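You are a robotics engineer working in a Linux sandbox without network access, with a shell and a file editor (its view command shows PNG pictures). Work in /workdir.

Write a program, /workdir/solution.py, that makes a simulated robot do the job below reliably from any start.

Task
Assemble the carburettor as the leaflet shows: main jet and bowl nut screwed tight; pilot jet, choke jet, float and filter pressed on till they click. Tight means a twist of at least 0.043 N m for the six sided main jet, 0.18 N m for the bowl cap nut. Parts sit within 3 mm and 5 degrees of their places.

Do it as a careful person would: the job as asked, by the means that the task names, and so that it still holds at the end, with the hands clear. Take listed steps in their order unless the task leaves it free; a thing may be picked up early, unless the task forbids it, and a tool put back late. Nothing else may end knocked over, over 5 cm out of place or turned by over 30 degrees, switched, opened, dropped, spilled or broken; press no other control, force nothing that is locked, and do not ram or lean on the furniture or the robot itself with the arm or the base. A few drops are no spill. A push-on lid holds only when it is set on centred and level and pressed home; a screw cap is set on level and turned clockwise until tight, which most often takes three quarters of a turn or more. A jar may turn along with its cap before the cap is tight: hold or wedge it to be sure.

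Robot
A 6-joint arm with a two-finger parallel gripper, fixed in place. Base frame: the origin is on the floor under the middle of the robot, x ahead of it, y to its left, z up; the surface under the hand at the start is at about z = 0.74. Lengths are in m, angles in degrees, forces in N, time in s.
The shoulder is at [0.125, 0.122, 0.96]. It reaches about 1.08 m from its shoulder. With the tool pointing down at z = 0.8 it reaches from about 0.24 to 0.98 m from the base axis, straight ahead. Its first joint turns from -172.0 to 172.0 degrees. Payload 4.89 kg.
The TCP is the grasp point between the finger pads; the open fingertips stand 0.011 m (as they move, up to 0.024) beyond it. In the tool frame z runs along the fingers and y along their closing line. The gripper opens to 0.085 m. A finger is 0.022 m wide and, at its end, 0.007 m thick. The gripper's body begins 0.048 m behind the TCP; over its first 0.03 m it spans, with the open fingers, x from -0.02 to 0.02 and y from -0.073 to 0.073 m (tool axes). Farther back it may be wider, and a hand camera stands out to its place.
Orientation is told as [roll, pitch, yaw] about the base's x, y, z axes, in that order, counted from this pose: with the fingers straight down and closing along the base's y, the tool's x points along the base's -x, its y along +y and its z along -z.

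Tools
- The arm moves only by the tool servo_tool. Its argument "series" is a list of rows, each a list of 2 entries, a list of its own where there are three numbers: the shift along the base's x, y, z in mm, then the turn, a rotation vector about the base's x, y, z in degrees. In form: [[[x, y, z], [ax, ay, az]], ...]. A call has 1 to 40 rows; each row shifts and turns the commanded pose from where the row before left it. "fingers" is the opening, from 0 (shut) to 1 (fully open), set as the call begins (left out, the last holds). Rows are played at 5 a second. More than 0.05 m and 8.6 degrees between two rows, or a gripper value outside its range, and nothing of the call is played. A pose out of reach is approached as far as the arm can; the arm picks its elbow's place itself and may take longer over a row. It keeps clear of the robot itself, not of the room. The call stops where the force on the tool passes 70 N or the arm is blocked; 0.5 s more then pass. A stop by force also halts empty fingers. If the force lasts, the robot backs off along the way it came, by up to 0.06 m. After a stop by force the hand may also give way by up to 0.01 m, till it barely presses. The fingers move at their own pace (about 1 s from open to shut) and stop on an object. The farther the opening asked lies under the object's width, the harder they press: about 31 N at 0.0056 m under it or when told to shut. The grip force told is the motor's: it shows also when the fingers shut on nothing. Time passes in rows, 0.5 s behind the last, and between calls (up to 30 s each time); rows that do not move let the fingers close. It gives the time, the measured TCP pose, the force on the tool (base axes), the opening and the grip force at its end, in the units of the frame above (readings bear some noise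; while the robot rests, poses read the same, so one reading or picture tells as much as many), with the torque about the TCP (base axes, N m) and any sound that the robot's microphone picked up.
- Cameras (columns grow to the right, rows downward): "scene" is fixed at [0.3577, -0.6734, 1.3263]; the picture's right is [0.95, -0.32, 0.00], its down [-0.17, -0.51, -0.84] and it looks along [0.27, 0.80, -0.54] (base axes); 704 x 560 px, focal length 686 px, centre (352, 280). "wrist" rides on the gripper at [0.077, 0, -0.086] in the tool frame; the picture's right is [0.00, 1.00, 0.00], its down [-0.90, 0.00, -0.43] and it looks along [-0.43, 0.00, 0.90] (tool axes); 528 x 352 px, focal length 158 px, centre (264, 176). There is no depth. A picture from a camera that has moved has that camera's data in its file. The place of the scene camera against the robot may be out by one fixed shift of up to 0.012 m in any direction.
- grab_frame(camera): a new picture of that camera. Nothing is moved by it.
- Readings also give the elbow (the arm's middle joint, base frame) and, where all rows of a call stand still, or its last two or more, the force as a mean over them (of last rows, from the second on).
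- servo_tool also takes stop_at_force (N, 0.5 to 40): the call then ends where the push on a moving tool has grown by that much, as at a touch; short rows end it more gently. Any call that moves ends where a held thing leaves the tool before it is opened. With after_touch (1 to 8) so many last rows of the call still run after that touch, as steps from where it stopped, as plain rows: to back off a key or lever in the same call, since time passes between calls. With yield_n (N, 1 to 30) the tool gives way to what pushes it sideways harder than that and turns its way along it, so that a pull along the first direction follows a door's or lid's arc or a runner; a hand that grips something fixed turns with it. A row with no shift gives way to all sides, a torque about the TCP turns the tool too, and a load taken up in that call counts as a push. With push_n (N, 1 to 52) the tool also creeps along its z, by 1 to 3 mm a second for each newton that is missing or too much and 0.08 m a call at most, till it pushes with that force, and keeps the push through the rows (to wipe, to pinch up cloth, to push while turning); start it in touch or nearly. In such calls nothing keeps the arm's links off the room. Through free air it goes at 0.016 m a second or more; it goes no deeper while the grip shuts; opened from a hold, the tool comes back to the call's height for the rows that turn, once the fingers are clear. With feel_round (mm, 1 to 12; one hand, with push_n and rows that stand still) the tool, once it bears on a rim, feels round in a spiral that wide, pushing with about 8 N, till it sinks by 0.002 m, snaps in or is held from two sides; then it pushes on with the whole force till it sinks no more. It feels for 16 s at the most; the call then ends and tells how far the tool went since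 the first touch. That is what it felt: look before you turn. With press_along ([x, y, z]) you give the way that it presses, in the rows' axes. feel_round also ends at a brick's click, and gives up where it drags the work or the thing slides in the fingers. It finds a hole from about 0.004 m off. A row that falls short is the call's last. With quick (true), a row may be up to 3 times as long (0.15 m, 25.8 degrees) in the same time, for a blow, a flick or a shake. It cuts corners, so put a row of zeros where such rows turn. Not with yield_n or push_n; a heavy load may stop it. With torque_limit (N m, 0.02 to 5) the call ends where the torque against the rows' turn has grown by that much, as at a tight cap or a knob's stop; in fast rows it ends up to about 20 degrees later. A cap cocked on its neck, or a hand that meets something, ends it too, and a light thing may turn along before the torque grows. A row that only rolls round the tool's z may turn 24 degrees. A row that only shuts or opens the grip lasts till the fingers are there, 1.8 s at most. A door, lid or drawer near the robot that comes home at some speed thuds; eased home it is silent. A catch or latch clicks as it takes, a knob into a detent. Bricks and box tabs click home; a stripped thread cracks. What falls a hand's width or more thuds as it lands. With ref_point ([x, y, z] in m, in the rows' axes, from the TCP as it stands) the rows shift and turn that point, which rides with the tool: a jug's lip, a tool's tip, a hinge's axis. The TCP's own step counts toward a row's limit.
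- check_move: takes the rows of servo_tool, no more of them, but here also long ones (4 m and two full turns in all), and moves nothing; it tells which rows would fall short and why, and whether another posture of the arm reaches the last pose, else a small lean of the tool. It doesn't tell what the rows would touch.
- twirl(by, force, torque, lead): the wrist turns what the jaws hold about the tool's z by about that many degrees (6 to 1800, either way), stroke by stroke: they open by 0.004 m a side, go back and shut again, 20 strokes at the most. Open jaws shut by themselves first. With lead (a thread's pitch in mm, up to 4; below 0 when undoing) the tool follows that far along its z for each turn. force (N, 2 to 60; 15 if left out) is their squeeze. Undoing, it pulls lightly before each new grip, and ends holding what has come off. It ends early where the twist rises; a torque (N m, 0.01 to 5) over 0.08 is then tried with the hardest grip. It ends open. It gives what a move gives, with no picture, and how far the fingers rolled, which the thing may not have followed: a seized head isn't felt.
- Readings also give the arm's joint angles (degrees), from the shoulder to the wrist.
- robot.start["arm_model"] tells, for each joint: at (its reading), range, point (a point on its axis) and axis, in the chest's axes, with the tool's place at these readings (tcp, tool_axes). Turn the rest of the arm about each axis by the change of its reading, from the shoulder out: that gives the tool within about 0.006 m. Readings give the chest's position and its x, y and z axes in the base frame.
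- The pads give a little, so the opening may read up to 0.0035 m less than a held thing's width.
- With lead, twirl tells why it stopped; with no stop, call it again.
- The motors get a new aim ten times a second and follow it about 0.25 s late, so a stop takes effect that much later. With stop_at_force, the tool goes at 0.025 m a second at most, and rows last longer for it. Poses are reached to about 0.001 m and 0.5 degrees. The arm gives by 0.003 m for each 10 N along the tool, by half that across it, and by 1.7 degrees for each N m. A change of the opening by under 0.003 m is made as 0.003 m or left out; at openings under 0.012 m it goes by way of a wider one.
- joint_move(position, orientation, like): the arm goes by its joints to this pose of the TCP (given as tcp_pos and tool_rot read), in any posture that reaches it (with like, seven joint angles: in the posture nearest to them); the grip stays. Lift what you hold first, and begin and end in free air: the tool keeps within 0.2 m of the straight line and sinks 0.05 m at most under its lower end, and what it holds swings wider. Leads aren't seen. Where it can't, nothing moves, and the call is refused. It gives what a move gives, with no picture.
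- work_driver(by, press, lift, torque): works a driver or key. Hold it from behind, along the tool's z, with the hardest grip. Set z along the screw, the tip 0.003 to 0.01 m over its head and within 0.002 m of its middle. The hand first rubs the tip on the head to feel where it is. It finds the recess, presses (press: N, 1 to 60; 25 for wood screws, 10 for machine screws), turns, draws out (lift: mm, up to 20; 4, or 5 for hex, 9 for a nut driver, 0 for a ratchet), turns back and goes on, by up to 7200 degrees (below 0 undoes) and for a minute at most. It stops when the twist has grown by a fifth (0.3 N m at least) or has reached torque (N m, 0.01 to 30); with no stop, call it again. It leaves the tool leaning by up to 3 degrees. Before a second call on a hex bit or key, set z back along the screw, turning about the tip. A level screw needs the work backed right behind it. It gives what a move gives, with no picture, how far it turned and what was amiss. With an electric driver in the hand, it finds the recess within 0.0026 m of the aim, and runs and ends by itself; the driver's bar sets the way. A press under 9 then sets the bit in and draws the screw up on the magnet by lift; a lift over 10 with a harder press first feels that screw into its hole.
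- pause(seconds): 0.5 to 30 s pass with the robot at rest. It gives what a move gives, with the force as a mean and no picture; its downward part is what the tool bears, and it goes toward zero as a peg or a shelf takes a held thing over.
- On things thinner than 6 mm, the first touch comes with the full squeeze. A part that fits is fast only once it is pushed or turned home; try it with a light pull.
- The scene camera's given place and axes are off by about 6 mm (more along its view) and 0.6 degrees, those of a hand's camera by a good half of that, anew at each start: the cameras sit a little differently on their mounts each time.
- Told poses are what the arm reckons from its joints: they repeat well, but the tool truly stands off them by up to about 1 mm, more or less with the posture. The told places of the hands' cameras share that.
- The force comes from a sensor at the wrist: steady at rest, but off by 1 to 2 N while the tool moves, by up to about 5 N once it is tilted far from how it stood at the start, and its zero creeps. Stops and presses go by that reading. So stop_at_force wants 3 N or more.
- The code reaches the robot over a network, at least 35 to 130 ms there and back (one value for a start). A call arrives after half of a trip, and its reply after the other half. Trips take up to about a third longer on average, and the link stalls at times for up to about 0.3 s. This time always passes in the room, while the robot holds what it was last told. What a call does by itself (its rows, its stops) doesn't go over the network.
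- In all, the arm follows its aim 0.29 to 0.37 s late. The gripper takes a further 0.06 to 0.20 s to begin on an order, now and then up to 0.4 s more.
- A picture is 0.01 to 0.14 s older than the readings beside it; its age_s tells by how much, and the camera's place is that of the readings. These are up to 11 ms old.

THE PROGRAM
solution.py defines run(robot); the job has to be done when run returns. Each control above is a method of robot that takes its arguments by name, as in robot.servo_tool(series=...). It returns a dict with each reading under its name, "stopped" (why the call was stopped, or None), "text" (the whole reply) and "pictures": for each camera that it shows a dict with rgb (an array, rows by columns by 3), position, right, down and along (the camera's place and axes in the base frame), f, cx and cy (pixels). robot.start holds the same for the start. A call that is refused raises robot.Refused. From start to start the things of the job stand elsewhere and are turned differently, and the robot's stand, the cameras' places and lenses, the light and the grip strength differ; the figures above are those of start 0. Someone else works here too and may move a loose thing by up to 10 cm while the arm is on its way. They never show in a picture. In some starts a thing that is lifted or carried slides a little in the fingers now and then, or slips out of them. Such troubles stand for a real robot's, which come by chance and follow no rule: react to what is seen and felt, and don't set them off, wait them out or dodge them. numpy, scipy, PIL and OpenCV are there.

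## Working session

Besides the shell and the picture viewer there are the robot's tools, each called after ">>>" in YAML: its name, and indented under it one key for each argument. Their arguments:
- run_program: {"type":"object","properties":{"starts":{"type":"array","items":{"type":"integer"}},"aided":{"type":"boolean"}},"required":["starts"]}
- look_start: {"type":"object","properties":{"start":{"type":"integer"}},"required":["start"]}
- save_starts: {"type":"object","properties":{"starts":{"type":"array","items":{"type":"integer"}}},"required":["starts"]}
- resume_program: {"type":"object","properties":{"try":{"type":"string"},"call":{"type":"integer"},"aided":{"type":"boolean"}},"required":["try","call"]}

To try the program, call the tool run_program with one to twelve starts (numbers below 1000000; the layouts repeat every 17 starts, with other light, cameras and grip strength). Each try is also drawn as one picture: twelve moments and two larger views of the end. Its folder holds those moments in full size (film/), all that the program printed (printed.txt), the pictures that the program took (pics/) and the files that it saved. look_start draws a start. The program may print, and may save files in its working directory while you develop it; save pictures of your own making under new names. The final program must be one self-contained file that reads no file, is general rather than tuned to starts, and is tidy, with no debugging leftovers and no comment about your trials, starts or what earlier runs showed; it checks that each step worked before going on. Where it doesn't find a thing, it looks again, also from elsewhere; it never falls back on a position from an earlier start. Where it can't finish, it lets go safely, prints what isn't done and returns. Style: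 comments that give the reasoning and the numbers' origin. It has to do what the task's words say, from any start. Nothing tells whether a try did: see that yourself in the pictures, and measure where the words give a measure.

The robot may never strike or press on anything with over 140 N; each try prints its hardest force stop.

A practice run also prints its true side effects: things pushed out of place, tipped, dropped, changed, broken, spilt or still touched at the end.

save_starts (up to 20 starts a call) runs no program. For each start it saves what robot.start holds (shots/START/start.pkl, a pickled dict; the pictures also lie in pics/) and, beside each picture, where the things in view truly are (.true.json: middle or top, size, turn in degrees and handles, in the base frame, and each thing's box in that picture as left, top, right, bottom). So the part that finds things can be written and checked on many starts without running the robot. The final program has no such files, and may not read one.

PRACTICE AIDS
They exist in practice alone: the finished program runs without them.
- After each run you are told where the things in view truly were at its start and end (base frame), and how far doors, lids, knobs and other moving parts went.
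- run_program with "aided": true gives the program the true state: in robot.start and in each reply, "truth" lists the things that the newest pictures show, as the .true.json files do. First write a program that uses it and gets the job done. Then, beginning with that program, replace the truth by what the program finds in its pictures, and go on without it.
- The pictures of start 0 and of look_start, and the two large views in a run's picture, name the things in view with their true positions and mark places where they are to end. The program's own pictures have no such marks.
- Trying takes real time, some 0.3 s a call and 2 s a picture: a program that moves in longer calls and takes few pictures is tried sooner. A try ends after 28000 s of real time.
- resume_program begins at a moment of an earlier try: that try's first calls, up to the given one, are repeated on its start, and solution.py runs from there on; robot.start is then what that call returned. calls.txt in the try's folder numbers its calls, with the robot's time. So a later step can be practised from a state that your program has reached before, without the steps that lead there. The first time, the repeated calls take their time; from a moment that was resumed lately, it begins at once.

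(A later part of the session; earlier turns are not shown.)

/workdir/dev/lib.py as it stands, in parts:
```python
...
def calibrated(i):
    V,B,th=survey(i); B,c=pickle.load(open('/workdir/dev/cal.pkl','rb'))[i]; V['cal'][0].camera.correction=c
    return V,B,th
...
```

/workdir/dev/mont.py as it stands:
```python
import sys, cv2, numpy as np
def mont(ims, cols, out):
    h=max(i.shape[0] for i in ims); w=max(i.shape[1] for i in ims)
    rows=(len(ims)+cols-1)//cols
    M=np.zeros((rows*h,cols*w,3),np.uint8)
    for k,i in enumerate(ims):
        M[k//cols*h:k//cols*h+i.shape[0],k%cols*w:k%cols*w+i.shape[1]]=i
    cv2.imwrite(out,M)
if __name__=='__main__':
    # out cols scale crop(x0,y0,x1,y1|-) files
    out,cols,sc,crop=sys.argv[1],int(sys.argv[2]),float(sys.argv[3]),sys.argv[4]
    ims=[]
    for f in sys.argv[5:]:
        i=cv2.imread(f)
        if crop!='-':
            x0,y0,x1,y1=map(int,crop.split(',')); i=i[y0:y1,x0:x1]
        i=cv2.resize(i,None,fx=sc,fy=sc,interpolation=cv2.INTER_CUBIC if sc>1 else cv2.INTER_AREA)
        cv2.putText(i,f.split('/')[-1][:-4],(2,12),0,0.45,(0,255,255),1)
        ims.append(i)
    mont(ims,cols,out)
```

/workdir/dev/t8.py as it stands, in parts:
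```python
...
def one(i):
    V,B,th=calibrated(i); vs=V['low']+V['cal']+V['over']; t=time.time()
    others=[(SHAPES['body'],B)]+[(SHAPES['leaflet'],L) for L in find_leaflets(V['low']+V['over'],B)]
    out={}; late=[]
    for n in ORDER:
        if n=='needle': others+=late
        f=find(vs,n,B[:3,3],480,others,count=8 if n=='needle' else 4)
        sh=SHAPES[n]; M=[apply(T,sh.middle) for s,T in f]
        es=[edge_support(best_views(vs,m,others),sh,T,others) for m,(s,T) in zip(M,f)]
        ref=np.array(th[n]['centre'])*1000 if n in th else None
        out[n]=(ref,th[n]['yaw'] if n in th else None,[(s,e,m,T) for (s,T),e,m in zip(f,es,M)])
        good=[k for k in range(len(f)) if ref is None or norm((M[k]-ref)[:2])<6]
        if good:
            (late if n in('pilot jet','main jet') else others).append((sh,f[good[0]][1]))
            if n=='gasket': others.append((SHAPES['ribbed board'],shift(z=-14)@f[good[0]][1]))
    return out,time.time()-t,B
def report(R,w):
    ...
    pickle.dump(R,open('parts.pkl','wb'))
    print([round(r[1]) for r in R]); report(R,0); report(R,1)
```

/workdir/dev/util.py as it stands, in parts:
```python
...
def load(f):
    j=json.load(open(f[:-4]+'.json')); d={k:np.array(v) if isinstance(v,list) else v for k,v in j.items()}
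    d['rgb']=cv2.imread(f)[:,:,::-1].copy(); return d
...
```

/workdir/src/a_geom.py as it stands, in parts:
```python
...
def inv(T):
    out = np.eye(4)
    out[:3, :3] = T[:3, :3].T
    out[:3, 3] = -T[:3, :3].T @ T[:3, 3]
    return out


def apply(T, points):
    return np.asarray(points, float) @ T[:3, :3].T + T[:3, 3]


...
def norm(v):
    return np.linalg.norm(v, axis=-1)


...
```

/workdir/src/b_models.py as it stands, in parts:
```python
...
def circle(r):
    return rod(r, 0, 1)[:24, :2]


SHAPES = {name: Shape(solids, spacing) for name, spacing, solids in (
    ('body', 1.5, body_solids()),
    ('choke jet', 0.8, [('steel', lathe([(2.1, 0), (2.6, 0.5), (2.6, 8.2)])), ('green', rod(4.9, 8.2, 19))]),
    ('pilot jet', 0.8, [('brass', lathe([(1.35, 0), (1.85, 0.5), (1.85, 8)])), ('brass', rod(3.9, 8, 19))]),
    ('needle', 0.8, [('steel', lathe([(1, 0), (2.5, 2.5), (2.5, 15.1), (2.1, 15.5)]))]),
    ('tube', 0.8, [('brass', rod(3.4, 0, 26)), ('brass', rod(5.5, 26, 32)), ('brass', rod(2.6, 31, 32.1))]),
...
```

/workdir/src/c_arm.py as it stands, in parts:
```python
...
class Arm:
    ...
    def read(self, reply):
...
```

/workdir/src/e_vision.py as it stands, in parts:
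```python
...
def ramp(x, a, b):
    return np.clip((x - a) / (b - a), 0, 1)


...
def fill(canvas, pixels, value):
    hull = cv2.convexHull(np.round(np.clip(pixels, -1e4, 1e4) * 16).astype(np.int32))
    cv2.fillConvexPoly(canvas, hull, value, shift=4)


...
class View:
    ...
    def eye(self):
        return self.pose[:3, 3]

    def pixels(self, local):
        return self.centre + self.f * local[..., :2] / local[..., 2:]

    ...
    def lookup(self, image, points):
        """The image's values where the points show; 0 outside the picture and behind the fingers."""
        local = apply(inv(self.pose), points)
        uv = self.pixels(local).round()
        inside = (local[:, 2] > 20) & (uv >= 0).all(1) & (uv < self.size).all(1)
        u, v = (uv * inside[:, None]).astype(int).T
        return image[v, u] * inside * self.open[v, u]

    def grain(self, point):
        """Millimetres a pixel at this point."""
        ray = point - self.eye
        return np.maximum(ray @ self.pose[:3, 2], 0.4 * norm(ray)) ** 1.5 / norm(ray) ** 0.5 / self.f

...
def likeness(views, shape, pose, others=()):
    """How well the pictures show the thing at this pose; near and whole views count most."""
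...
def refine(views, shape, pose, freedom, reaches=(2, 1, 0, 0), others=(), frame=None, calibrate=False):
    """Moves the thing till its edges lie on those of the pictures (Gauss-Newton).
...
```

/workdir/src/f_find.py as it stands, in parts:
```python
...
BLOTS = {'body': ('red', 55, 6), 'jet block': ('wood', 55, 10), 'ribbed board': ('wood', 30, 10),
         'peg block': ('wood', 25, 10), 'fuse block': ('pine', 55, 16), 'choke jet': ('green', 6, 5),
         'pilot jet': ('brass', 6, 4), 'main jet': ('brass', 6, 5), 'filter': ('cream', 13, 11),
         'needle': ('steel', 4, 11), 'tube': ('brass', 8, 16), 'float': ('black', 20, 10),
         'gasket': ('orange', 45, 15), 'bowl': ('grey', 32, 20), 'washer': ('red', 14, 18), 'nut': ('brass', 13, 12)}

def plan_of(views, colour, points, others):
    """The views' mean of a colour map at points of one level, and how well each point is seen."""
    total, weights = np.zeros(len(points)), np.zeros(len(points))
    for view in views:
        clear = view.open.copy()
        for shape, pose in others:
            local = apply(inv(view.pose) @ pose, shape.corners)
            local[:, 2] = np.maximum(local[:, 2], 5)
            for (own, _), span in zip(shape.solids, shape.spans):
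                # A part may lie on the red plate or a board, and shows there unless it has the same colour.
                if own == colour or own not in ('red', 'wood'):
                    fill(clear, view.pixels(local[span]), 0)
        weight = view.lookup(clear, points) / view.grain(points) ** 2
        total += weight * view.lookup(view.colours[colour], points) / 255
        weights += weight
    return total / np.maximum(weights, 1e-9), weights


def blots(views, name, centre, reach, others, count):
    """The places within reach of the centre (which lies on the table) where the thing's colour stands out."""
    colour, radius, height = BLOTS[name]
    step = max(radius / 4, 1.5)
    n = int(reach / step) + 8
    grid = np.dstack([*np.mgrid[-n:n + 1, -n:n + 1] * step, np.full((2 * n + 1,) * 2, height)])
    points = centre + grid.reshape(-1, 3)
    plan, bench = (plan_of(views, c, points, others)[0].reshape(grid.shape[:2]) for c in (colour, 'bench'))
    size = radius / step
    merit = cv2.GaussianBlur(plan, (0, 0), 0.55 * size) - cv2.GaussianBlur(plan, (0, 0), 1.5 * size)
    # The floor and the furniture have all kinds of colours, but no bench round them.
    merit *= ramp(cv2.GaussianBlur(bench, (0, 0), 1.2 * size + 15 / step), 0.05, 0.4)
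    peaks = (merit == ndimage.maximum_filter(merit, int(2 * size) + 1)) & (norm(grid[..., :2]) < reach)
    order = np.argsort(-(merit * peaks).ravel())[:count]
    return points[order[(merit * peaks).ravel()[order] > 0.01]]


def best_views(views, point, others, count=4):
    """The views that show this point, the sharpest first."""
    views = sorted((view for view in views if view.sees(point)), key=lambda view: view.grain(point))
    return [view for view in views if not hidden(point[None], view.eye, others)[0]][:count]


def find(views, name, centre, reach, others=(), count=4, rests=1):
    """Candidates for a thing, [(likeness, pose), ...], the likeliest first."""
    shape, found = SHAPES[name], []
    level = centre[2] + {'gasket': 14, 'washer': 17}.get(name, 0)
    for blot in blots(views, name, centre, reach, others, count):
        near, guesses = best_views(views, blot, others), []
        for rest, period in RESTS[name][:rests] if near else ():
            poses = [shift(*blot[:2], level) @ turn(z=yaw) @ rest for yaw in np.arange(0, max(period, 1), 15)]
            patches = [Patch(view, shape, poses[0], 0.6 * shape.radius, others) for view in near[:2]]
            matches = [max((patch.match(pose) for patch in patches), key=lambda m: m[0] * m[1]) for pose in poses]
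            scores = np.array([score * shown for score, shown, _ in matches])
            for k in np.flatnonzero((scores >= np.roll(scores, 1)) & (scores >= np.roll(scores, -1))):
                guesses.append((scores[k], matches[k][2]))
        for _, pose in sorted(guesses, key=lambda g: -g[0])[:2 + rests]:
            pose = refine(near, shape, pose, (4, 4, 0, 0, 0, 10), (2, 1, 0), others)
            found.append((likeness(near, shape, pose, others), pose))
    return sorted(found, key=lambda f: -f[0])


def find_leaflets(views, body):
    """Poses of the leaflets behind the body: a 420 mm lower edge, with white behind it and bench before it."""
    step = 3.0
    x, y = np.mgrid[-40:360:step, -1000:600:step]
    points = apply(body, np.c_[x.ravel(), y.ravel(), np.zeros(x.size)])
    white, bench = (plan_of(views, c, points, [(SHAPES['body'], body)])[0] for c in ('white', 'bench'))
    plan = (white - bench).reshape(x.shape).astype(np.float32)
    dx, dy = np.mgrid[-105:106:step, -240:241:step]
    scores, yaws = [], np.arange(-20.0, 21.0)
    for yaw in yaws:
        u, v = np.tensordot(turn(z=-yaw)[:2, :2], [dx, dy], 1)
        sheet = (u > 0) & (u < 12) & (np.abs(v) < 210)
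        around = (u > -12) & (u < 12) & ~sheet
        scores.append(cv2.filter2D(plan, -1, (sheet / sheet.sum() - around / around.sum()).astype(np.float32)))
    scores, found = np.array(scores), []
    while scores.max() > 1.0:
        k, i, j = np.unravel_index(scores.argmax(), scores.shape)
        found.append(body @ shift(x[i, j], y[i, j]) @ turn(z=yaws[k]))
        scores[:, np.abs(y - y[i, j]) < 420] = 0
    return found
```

View /workdir/v/a.png

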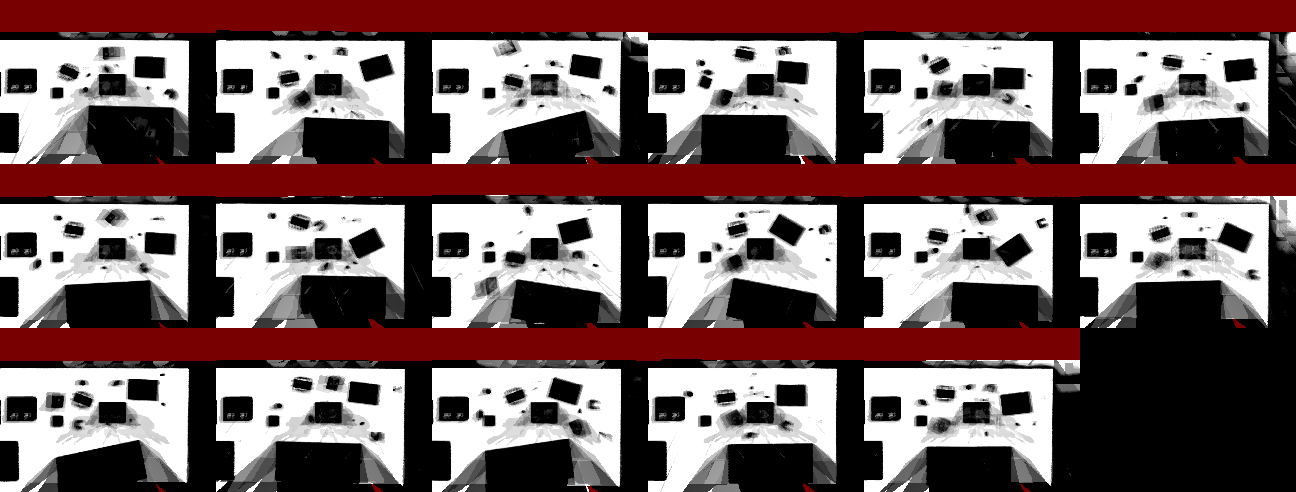

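```bash
cd /workdir && python3 - <<'E'
s=open('src/f_find.py').read()
a=s.index('def plan_of'); b=s.index('def best_views')
s=s[:a]+'''def plan_of(views, colour, points, others):
    """How much of a colour the views show at these points. Where they disagree, it counts less."""
    values, weights = [], []
    for view in views:
        clear = view.open.copy()
        for shape, pose in others:
            local = apply(inv(view.pose) @ pose, shape.corners)
            local[:, 2] = np.maximum(local[:, 2], 5)
            for (own, _), span in zip(shape.solids, shape.spans):
                # A part may lie on the red plate or a board, and shows there unless it has the same colour.
                if own == colour or own not in ('red', 'wood'):
                    fill(clear, view.pixels(local[span]), 0)
        weights.append(view.lookup(clear, points) / view.grain(points) ** 2)
        values.append(view.lookup(view.colours[colour], points) / 255)
    values, weights = np.array(values), np.array(weights)
    share = weights / np.maximum(weights.sum(0), 1e-9)
    mean = (share * values).sum(0)
    doubt = np.sqrt((share * (values - mean) ** 2).sum(0))
    return np.maximum(mean - 0.4 * doubt, 0) * (1 - 0.5 * share.max(0) ** 3)


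def find_bench(views, body):
    """The bench's outline, as half planes: a point is on it where all of them give less than 0."""
    x, y = np.mgrid[-400:400:4, -600:600:4]
    points = apply(body, np.c_[x.ravel(), y.ravel(), np.zeros(x.size)])
    blue = plan_of(views, 'bench', points, [(SHAPES['body'], body)]).reshape(x.shape) > 0.45
    labels, _ = ndimage.label(ndimage.binary_opening(blue, iterations=2))
    largest = labels.ravel() == 1 + np.bincount(labels.ravel())[1:].argmax()
    return ConvexHull(points[largest, :2]).equations


def blots(views, name, centre, reach, others, bench, count):
    """The places within reach of the centre (which lies on the table) where the thing's colour stands out."""
    colour, radius, height = BLOTS[name]
    step = max(radius / 4, 1.5)
    n = int(reach / step) + 8
    grid = np.dstack([*np.mgrid[-n:n + 1, -n:n + 1] * step, np.full((2 * n + 1,) * 2, height)])
    points = centre + grid.reshape(-1, 3)
    inside = norm(grid[..., :2]).ravel() < reach + 2 * radius
    if bench is not None:
        inside &= (points[:, :2] @ bench[:, :2].T + bench[:, 2]).max(1) < 8
    plan = np.zeros(grid.shape[:2])
    plan.flat[inside] = plan_of(views, colour, points[inside], others)
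    size = radius / step
    merit = cv2.GaussianBlur(plan, (0, 0), 0.55 * size) - cv2.GaussianBlur(plan, (0, 0), 1.5 * size)
    if bench is None:
        # The floor and the furniture have all kinds of colours, but no bench round them.
        blue = plan_of(views, 'bench', points, others).reshape(plan.shape)
        merit *= ramp(cv2.GaussianBlur(blue, (0, 0), 1.5 * size), 0.03, 0.2)
    merit *= (merit == ndimage.maximum_filter(merit, int(2 * size) + 1)) & (norm(grid[..., :2]) < reach)
    order = np.argsort(-merit.ravel())[:count]
    return points[order[merit.flat[order] > 0.005]]


'''+s[b:]
s=s.replace("def find(views, name, centre, reach, others=(), count=4, rests=1):","def find(views, name, centre, reach, others=(), bench=None, count=4, rests=1):").replace("blots(views, name, centre, reach, others, count):\n        near","blots(views, name, centre, reach, others, bench, count):\n        near")
s=s.replace("[(SHAPES['body'], body)])[0] for c in","[(SHAPES['body'], body)]) for c in").replace("while scores.max() > 1.0","while scores.max() > 0.8")
open('src/f_find.py','w').write(s)
E
cd dev && python3 - <<'E'
s=open('t8.py').read()
s=s.replace("out={}; late=[]","out={}; late=[]; bench=find_bench(V['low']+V['over'],B); assert len(others)==3").replace("480,others,count","480,others,bench,count").replace("; report(R,1)","").replace("report(R,0)","report(R,0.3)")
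open('t8.py','w').write(s)
E
OMP_NUM_THREADS=1 python3 t8.py
```

```text
[18, 20, 19, 20, 19, 18, 21, 21, 21, 20, 21, 21, 18, 17, 16, 20, 18]
fuse block 49/6  53/15 50/4  57/6  47/1  53/6  49/4  50/11 44/23 46/6  46/27 52/6  54/3  53/11 40/0  53/34 54/11 e1.7 [0, 0, 0]
jet block  58/38 70/39 50/42 66/28 75/12 56/28 71/37 66/32 66/32 55/24 72/9  54/26 57/28 44/35 50/36 68/21 56/28 e4.1 [180, 180, 180]
bowl       62/22 63/17  0/20 75/17 63/27 72/18 59/32 56/34 58/38 68/35 59/37 59/15 67/20 65/34 64/34 69/19 63/24 e2.2 [1, 1, 1]
peg block  58/21 65/37 68/34 69/28 62/25 64/27 58/23 65/15 61/39 55/25 61/27 61/34 63/30 68/27 51/15 69/34  0/32 e3.9 [7, 9, 11]
gasket     48/6  62/7  67/6  66/12 47/7  63/6  64/5  56/7  64/10 58/7  52/8  59/7  68/7  66/7  52/7  45/7  62/7  e3.2 [2, 5, 5]
float      56/18 55/14 51/17 57/17 56/15 51/16 52/29 47/20 62/21 55/19 65/21 49/21 50/16 56/18  0/16 64/18 45/22 e2.3 [4, 4, 8]
filter     60/26 69/32 63/29 70/28 55/27 67/29 66/30 65/26 59/26 60/31 50/29 67/22 60/26 71/23 59/25 70/22 67/26 e2.4 [2, 5, 88]
washer     63/10 72/9  71/9  77/10 75/10 65/9  68/10 76/10 70/9  59/10 78/11 72/10 70/9  71/10 57/9  75/10 76/10 e1.7 []
nut        72/17 70/16 74/15 75/17 68/17 71/14 64/20 59/22 66/19 65/16 65/18 72/12 70/17 71/23 59/23 74/14 74/8  e1.9 [16, 23, 25]
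choke jet  63/0  57/0  73/0  69/0  58/0  66/0  65/0  68/0  61/0  60/0  70/0  66/0  63/0  67/0  61/0  72/0  73/0  e2.2 [5, 5, 8]
tube       51/20 64/12 65/24 68/17 69/10 61/9  68/8  65/20 62/17 54/15 58/15 65/10  0/15 72/11 62/12 73/12 67/7  e2.2 []
pilot jet  71/48 73/51 59/50 75/53 67/59 65/55 57/48 73/52 71/45 66/58 65/48 60/48 62/51 69/17 60/42 71/46 71/55 e3.3 [6, 6, 9]
main jet   66/49 67/59 68/56 69/59 69/62 67/51 57/53 67/56 57/64 65/57 69/53 68/55 62/50 25/56 53/52 73/53 63/59 e2.4 [9, 11, 16]
needle      0/29 31/24 30/27 68/40 62/21 72/27  0/31  0/28 59/30  0/29 59/20  0/27  0/30  0/35  0/30  0/30  0/23 e1.3 []
```

```bash
cd /workdir/dev && cat > t12.py <<'E'
from lib import *
R=pickle.load(open('parts.pkl','rb')); ims=[]
for n,i in (('needle',0),('needle',6),('needle',9),('needle',11),('needle',13),('bowl',2),('float',14),('tube',12)):
    V,B,th=calibrated(i); vs=V['low']+V['cal']+V['over']; o=R[i][0]
    others=[(SHAPES['body'],B)]+[(SHAPES['leaflet'],L) for L in find_leaflets(V['low']+V['over'],B)]
    for m in o:
        if m==n: break
        ref,_,f=o[m]; g=[c for c in f if ref is None or norm((c[2]-ref)[:2])<6]
        if g: others.append((SHAPES[m],g[0][3]))
    bench=find_bench(V['low']+V['over'],B); ref=o[n][0]
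    bl=blots(vs,n,B[:3,3],480,others,bench,60); d=norm((bl-ref)[:,:2]); print(n,i,'rank',d.argmin(),round(d.min(),1),len(bl))
    x,y=np.mgrid[-240:240:1.5,-420:400:1.5]; pts=apply(B,np.c_[x.ravel(),y.ravel(),np.full(x.size,BLOTS[n][2])])
    im=(plan_of(vs,BLOTS[n][0],pts,others).reshape(x.shape)*255).astype(np.uint8); im=np.dstack([im]*3)
    q=apply(inv(B),ref); cv2.circle(im,(int((q[1]+420)/1.5),int((q[0]+240)/1.5)),14,(0,255,0),1); ims.append(im)
mont(ims,3,'../v/a.png')
E
python3 t12.py
```

```text
needle 0 rank 11 0.8 60
needle 6 rank 47 135.2 60
needle 9 rank 40 1.9 60
needle 11 rank 45 74.1 60
needle 13 rank 58 1.1 60
bowl 2 rank 9 24.5 22
float 14 rank 4 16.9 35
tube 12 rank 4 3.3 60
```

View /workdir/v/a.png

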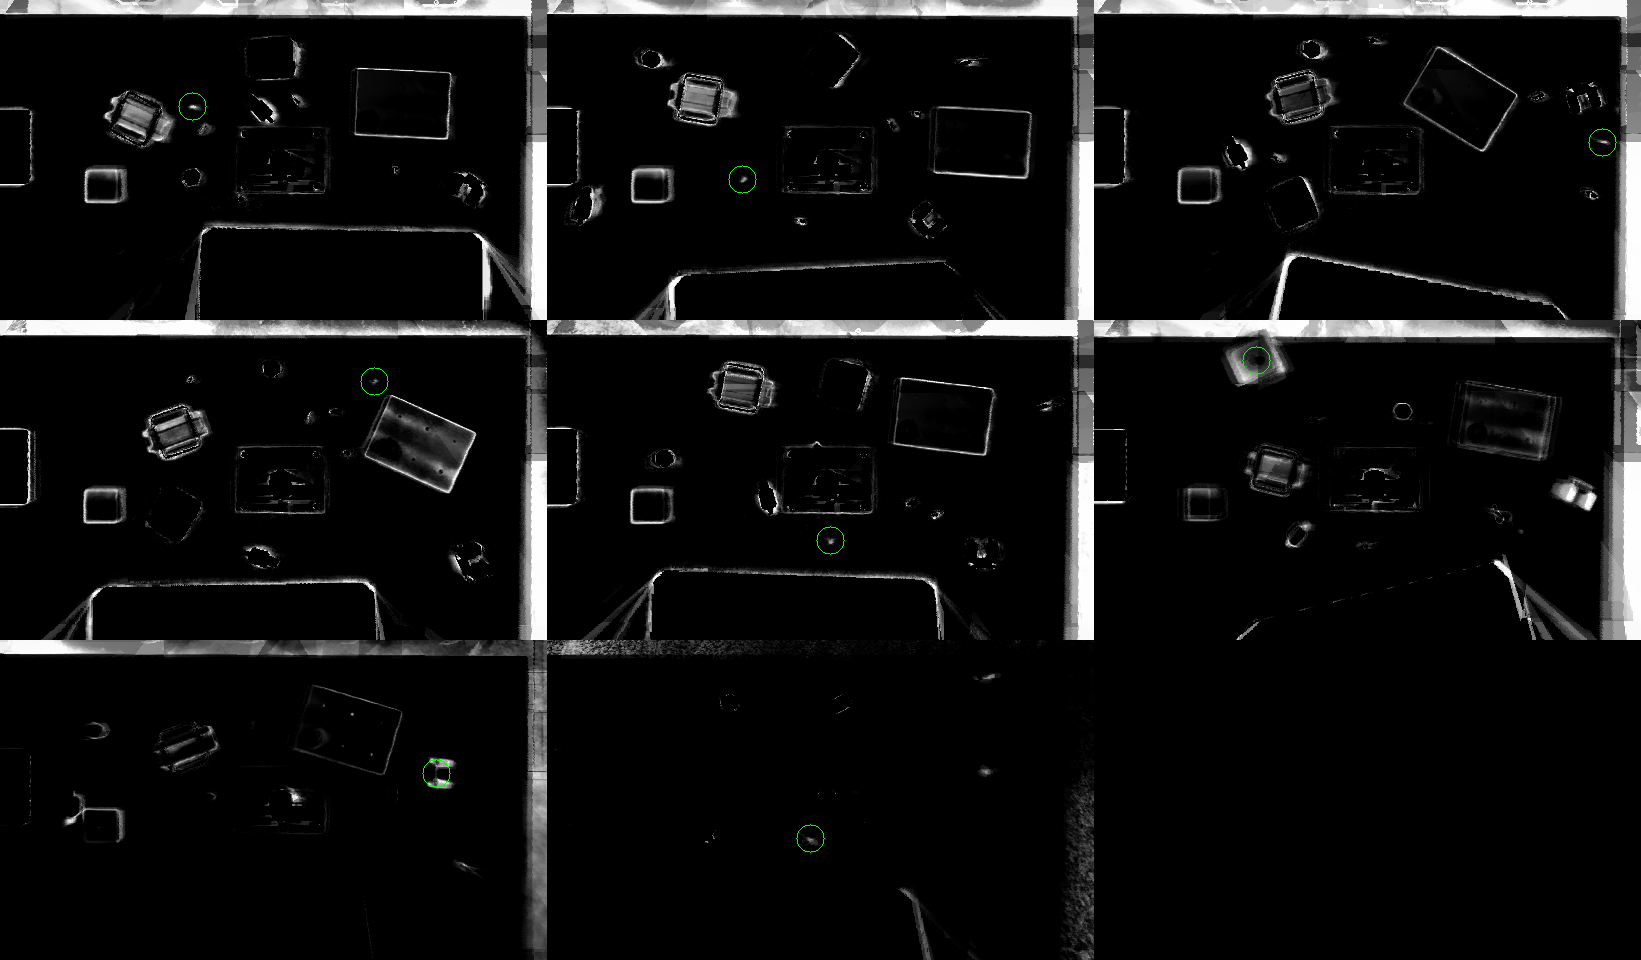

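```bash
cd /workdir && python3 - <<'E'
s=open('src/f_find.py').read()
a=s.index('def plan_of'); b=s.index('def best_views')
s=s[:a]+'''def inside(outline, points):
    """How far the points lie within an outline that is given by its half planes."""
    return -(points[:, :2] @ outline[:, :2].T + outline[:, 2]).max(1)


def plan_of(views, colour, points, others, bench=None):
    """How much of a colour the views show at these points. Where they disagree, it counts less."""
    values, weights = [], []
    for view in views:
        clear = np.ones_like(view.open)
        for shape, pose in others:
            local = apply(inv(view.pose) @ pose, shape.corners)
            local[:, 2] = np.maximum(local[:, 2], 5)
            for (own, _), span in zip(shape.solids, shape.spans):
                # A part with a strong colour still shows where it lies on the red plate or a board.
                if own == colour or own not in ('red', 'wood') or colour in ('steel', 'grey', 'black'):
                    fill(clear, view.pixels(local[span]), 0)
        weight = view.lookup(cv2.erode(clear, np.ones((5, 5))), points) / view.grain(points) ** 2
        value = view.lookup(view.colours[colour], points) / 255
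        if bench is not None:
            table, outline = bench
            behind = view.eye + (points - view.eye) * (view.eye[2] - table) / (view.eye[2] - points[:, 2:])
            weight *= inside(outline, behind) > 5
        values.append(value)
        weights.append(weight)
    values, weights = np.array(values), np.array(weights)
    share = weights / np.maximum(weights.sum(0), 1e-9)
    mean = (share * values).sum(0)
    doubt = np.sqrt((share * (values - mean) ** 2).sum(0))
    return np.maximum(mean - 0.4 * doubt, 0) * (1 - 0.5 * share.max(0) ** 3)


def find_bench(views, body):
    """The bench's height and the half planes of its outline: the rectangle round the largest blue area."""
    x, y = np.mgrid[-400:400:4, -600:600:4]
    points = apply(body, np.c_[x.ravel(), y.ravel(), np.zeros(x.size)])
    blue = plan_of(views, 'bench', points, [(SHAPES['body'], body)]).reshape(x.shape) > 0.45
    labels, _ = ndimage.label(ndimage.binary_opening(blue, iterations=2))
    largest = labels.ravel() == 1 + np.bincount(labels.ravel())[1:].argmax()
    corners = cv2.boxPoints(cv2.minAreaRect(points[largest, :2].astype(np.float32)))
    return body[2, 3], ConvexHull(corners).equations


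def blots(views, name, centre, reach, others, bench, count):
    """The places within reach of the centre (which lies on the table) where the thing's colour stands out."""
    colour, radius, height = BLOTS[name]
    step = max(radius / 4, 1.5)
    n = int(reach / step) + 8
    grid = np.dstack([*np.mgrid[-n:n + 1, -n:n + 1] * step, np.full((2 * n + 1,) * 2, height)])
    points = centre + grid.reshape(-1, 3)
    wanted = norm(grid[..., :2]).ravel() < reach + 2 * radius
    if bench is not None:
        wanted &= inside(bench[1], points) > 0
    for shape, pose in others:
        if shape is SHAPES['leaflet']:
            x, y, _ = apply(inv(pose), points).T
            wanted &= (x < -4) | (np.abs(y) > 225)
    plan = np.zeros(grid.shape[:2])
    plan.flat[wanted] = plan_of(views, colour, points[wanted], others, bench)
    size = radius / step
    merit = cv2.GaussianBlur(plan, (0, 0), 0.55 * size) - cv2.GaussianBlur(plan, (0, 0), 1.5 * size)
    if bench is None:
        # The floor and the furniture have all kinds of colours, but no bench round them.
        blue = plan_of(views, 'bench', points, others).reshape(plan.shape)
        merit *= ramp(cv2.GaussianBlur(blue, (0, 0), 1.5 * size), 0.03, 0.2)
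    merit *= (merit == ndimage.maximum_filter(merit, int(3 * size) + 1)) & (norm(grid[..., :2]) < reach)
    order = np.argsort(-merit.ravel())[:count]
    return points[order[merit.flat[order] > max(0.004, 0.15 * merit.max())]]


'''+s[b:]
s=s.replace("0.6 * shape.radius, others)","0.8 * shape.radius, others)")
s=s.replace("""            pose = refine(near, shape, pose, (4, 4, 0, 0, 0, 10), (2, 1, 0), others)
            found.append((likeness(near, shape, pose, others), pose))
""","""            slack = round(np.clip(0.2 * shape.radius / near[0].grain(blot), 2, 6))
            pose = refine(near, shape, pose, (4, 4, 0, 0, 0, 10), (slack, 2, 1, 0), others)
            found.append((likeness(near, shape, pose, others), pose))
""")
open('src/f_find.py','w').write(s)
E
cd dev && sed -i "s/count=8 if n=='needle' else 4/count=12 if n=='needle' else 6/" t8.py && OMP_NUM_THREADS=1 python3 t8.py
```

```text
[19, 16, 17, 17, 30, 17, 19, 18, 23, 20, 23, 16, 16, 18, 18, 23, 20]
fuse block 49/0  53/35 50/0  56/8  47/28 53/34 49/34 50/6  44/25 46/31 46/28 53/34 54/35 53/33 40/26 55/36 54/0  e1.8 [0, 0, 0]
jet block  58/44 70/39 59/46 74/32 75/36 60/27 70/39 72/36 66/37 54/37 75/9  57/26 58/36 49/37 50/40 68/30 59/29 e2.5 [180, 180, 180]
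bowl       61/9  63/13 38/13 75/10 63/9  72/10 59/10 56/9  58/16 68/10 59/5  59/11 68/14 65/15 64/8  69/11 62/16 e2.2 [0, 0, 1]
peg block  60/19 65/37 68/32 69/22 62/27 64/21 60/20 65/16 61/34 59/21 61/21 65/34 62/30 68/19 53/16 69/33 59/30 e2.7 [4, 4, 4]
gasket     50/6  62/5  67/3  67/8  58/6  69/2  64/4  56/6  64/11 58/3  52/7  58/6  68/6  65/6  57/4  43/5  62/4  e2.7 [1, 6, 6]
float      56/16 52/19 52/19 59/17 58/19 53/16 52/28 46/14 62/15 55/23 67/12 50/22 51/12 56/20 58/27 64/19 44/17 e2.4 [2, 3, 6]
filter     60/25 69/32 63/29 70/28 55/27 68/29 65/30 66/25 59/26 60/31 49/29 67/22 60/25 71/25 58/17 69/22 67/25 e2.3 [1, 4, 89]
washer     63/0  72/0  71/0  77/0  75/0  65/0  68/0  76/0  70/0  59/0  77/0  72/0  70/0  71/0  57/0  75/0  76/0  e1.7 []
nut        73/14 73/18 74/18 75/13 68/16 72/11 65/18 59/21 66/18 65/14 65/15 72/12 70/12 71/23 59/22 74/13 74/11 e1.8 [14, 22, 24]
choke jet  64/0  58/0  73/0  69/0  58/0  66/0  67/0  68/0  61/0  60/0  70/0  66/0  63/0  67/0  62/0  72/0  74/0  e2.3 [4, 5, 6]
tube       52/23 64/12 67/24 68/11 69/10 61/5  68/10 65/20 62/17 53/14 58/14 64/15 53/17 72/11 62/17 73/13 66/20 e2.2 []
pilot jet  71/45 73/50 60/50 74/53 67/59 65/48 58/48 73/52 71/47 66/59 65/48 62/49 61/51 69/16 60/42 71/46 71/55 e3.2 [5, 5, 10]
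main jet   66/50 67/60 68/56 70/59 69/63 68/51 57/54 67/56 57/64 65/56 69/54 68/56 61/50 24/57 54/52 73/54 62/58 e2.4 [7, 10, 12]
needle     61/28 69/31 49/32 67/25 61/30 72/23 59/31 43/21 59/30 48/34 58/28 43/32 64/30 65/30 41/32 63/25 41/26 e3.3 []
```

```bash
cd /workdir && grep -h -i -A0 "needle" runs/01[2-5]_start0/printed.txt | head -12; grep -h "" runs/014_start0/printed.txt | tail -12 | cut -c1-260; grep -h "" runs/025_start0/printed.txt | tail -8 | cut -c1-220; cat dev/x1.py | head -40
```

```text
needleG  t138 w4.7 g28 F[-0.3 -0.4 -0.5] T[ 0.05 -0.02  0.  ] d[-0.2  0.7 -0.4] r[ 0.4  0.1 -0. ] 
contact_force: [-0.4, -0.7, -0.3]
mean force: [-0.4, -0.65, -0.28]
ft_torque: [0.08, -0.04, 0.0]
gripper_width: 0.016
grasp_force: 0.1
joint angles: [-15.8, 27.0, 0.0, 94.7, 121.8, 89.6, -4.7]
elbow: [0.2478, -0.046, 1.3391]
chest position: [0.0, 0.0001, 0.96]
chest axes: [[1.0, 0.0, 0.0], [0.0, 1.0, 0.0], [0.0, 0.0, 1.0]]
fingers rolled: 19.0
strokes: 2
stopped: the twist at the wrist rose to the torque asked for
25.221873037018803
lay      t461 w21.8 g31 F[-0.2 -0.9  0.2] T[ 0.12 -0.03  0.02] d[ 0.  -0.2  0.2] r[-0.2 -0.3 -0.1] {'stopped': 'stopped in row 2: the force on the tool chang'}
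best 0 15.0
filterG  t476 w21.5 g31 F[-0.6 -0.6 -0.5] T[-0.01 -0.09  0.17] d[ 0.6 -0.4 -0.1] r[-0.1 -0.   0.1] 
best 9 12.7
over     t484 w21.5 g30 F[ 0.8 -1.1 -0.6] T[0.23 0.11 0.04] d[-0.1 -0.2 16.1] r[-0.1 -0.3  0. ] 
in       t487 w21.5 g31 F[ 1.6 -1.   0.6] T[0.18 0.19 0.1 ] d[-0.2  0.   2.3] r[ 0.1  0.1 -0.1] {'stopped': 'stopped in row 11: the force on the tool chan'}
in       t490 w21.5 g31 F[ 1.3 -0.3  1. ] T[0.07 0.18 0.05] d[-0.7 -0.1  1.1] r[ 0.1  0.4 -0. ] {'stopped': 'stopped in row 12: the force on the tool chan', 'heard': 'snap'}
def run(robot):
    a=mkarm(robot); w=world0(a); a.move(up(a.pose,50))
    for k in ('pilot jet','choke jet','tube','main jet','needle','float','gasket','washer'): w.poses.pop(k)
    w.poses['bowl']=BODY@shift(0,0,81.5)@turn(z=-90); w.poses['nut']=BODY@shift(0,0,114.5)
    n='filter'; c=[P[n]@shift(-6+fingertip(22),0,28)@turn(y=90)@turn(z=y)@DOWN for y in (0,180)]
    k=best(w,c,32,[n]); G=inv(P[n])@c[k]; G=pick(a,w,n,G,22,z=950)
    if a.width<10: return
    P[n]=lying(590,-110,11,-50); w.poses[n]=P[n]; T=P[n]@G; print(a.posture(T)[1])
    hop(a,up(T,5),920); a.move(up(T,-2),stop_at_force=3); say(a,'lay',P[n],G); a.grip(32); a.move(up(T,30)); snap(a)
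    c=[corner_grasp(29,9.5,22,s) for s in (1,-1)]; k=best(w,[P[n]@g for g in c],32,[n])
    G=pick(a,w,n,c[k],22,z=820)
    c=[BODY@shift(26.1,-50.5,73)@turn(z=z) for z in range(150,330,15)]; S=c[best(w,[s@G for s in c],30)]; T=S@G
    hop(a,up(T,16),950); settle(a,up(T,16)); say(a,'over',S,G); snap(a)
    a.move(up(T,-2),stop_at_force=5,step=2); say(a,'in',S,G); snap(a)
    a.move(up(T,-10),stop_at_force=20,step=1); say(a,'in',S,G); snap(a)
    if not a.reply.get('heard'): a.move(up(T,-14),stop_at_force=32,step=1); say(a,'in',S,G); snap(a)
    a.grip(30); a.move(up(T,50)); snap(a)
```

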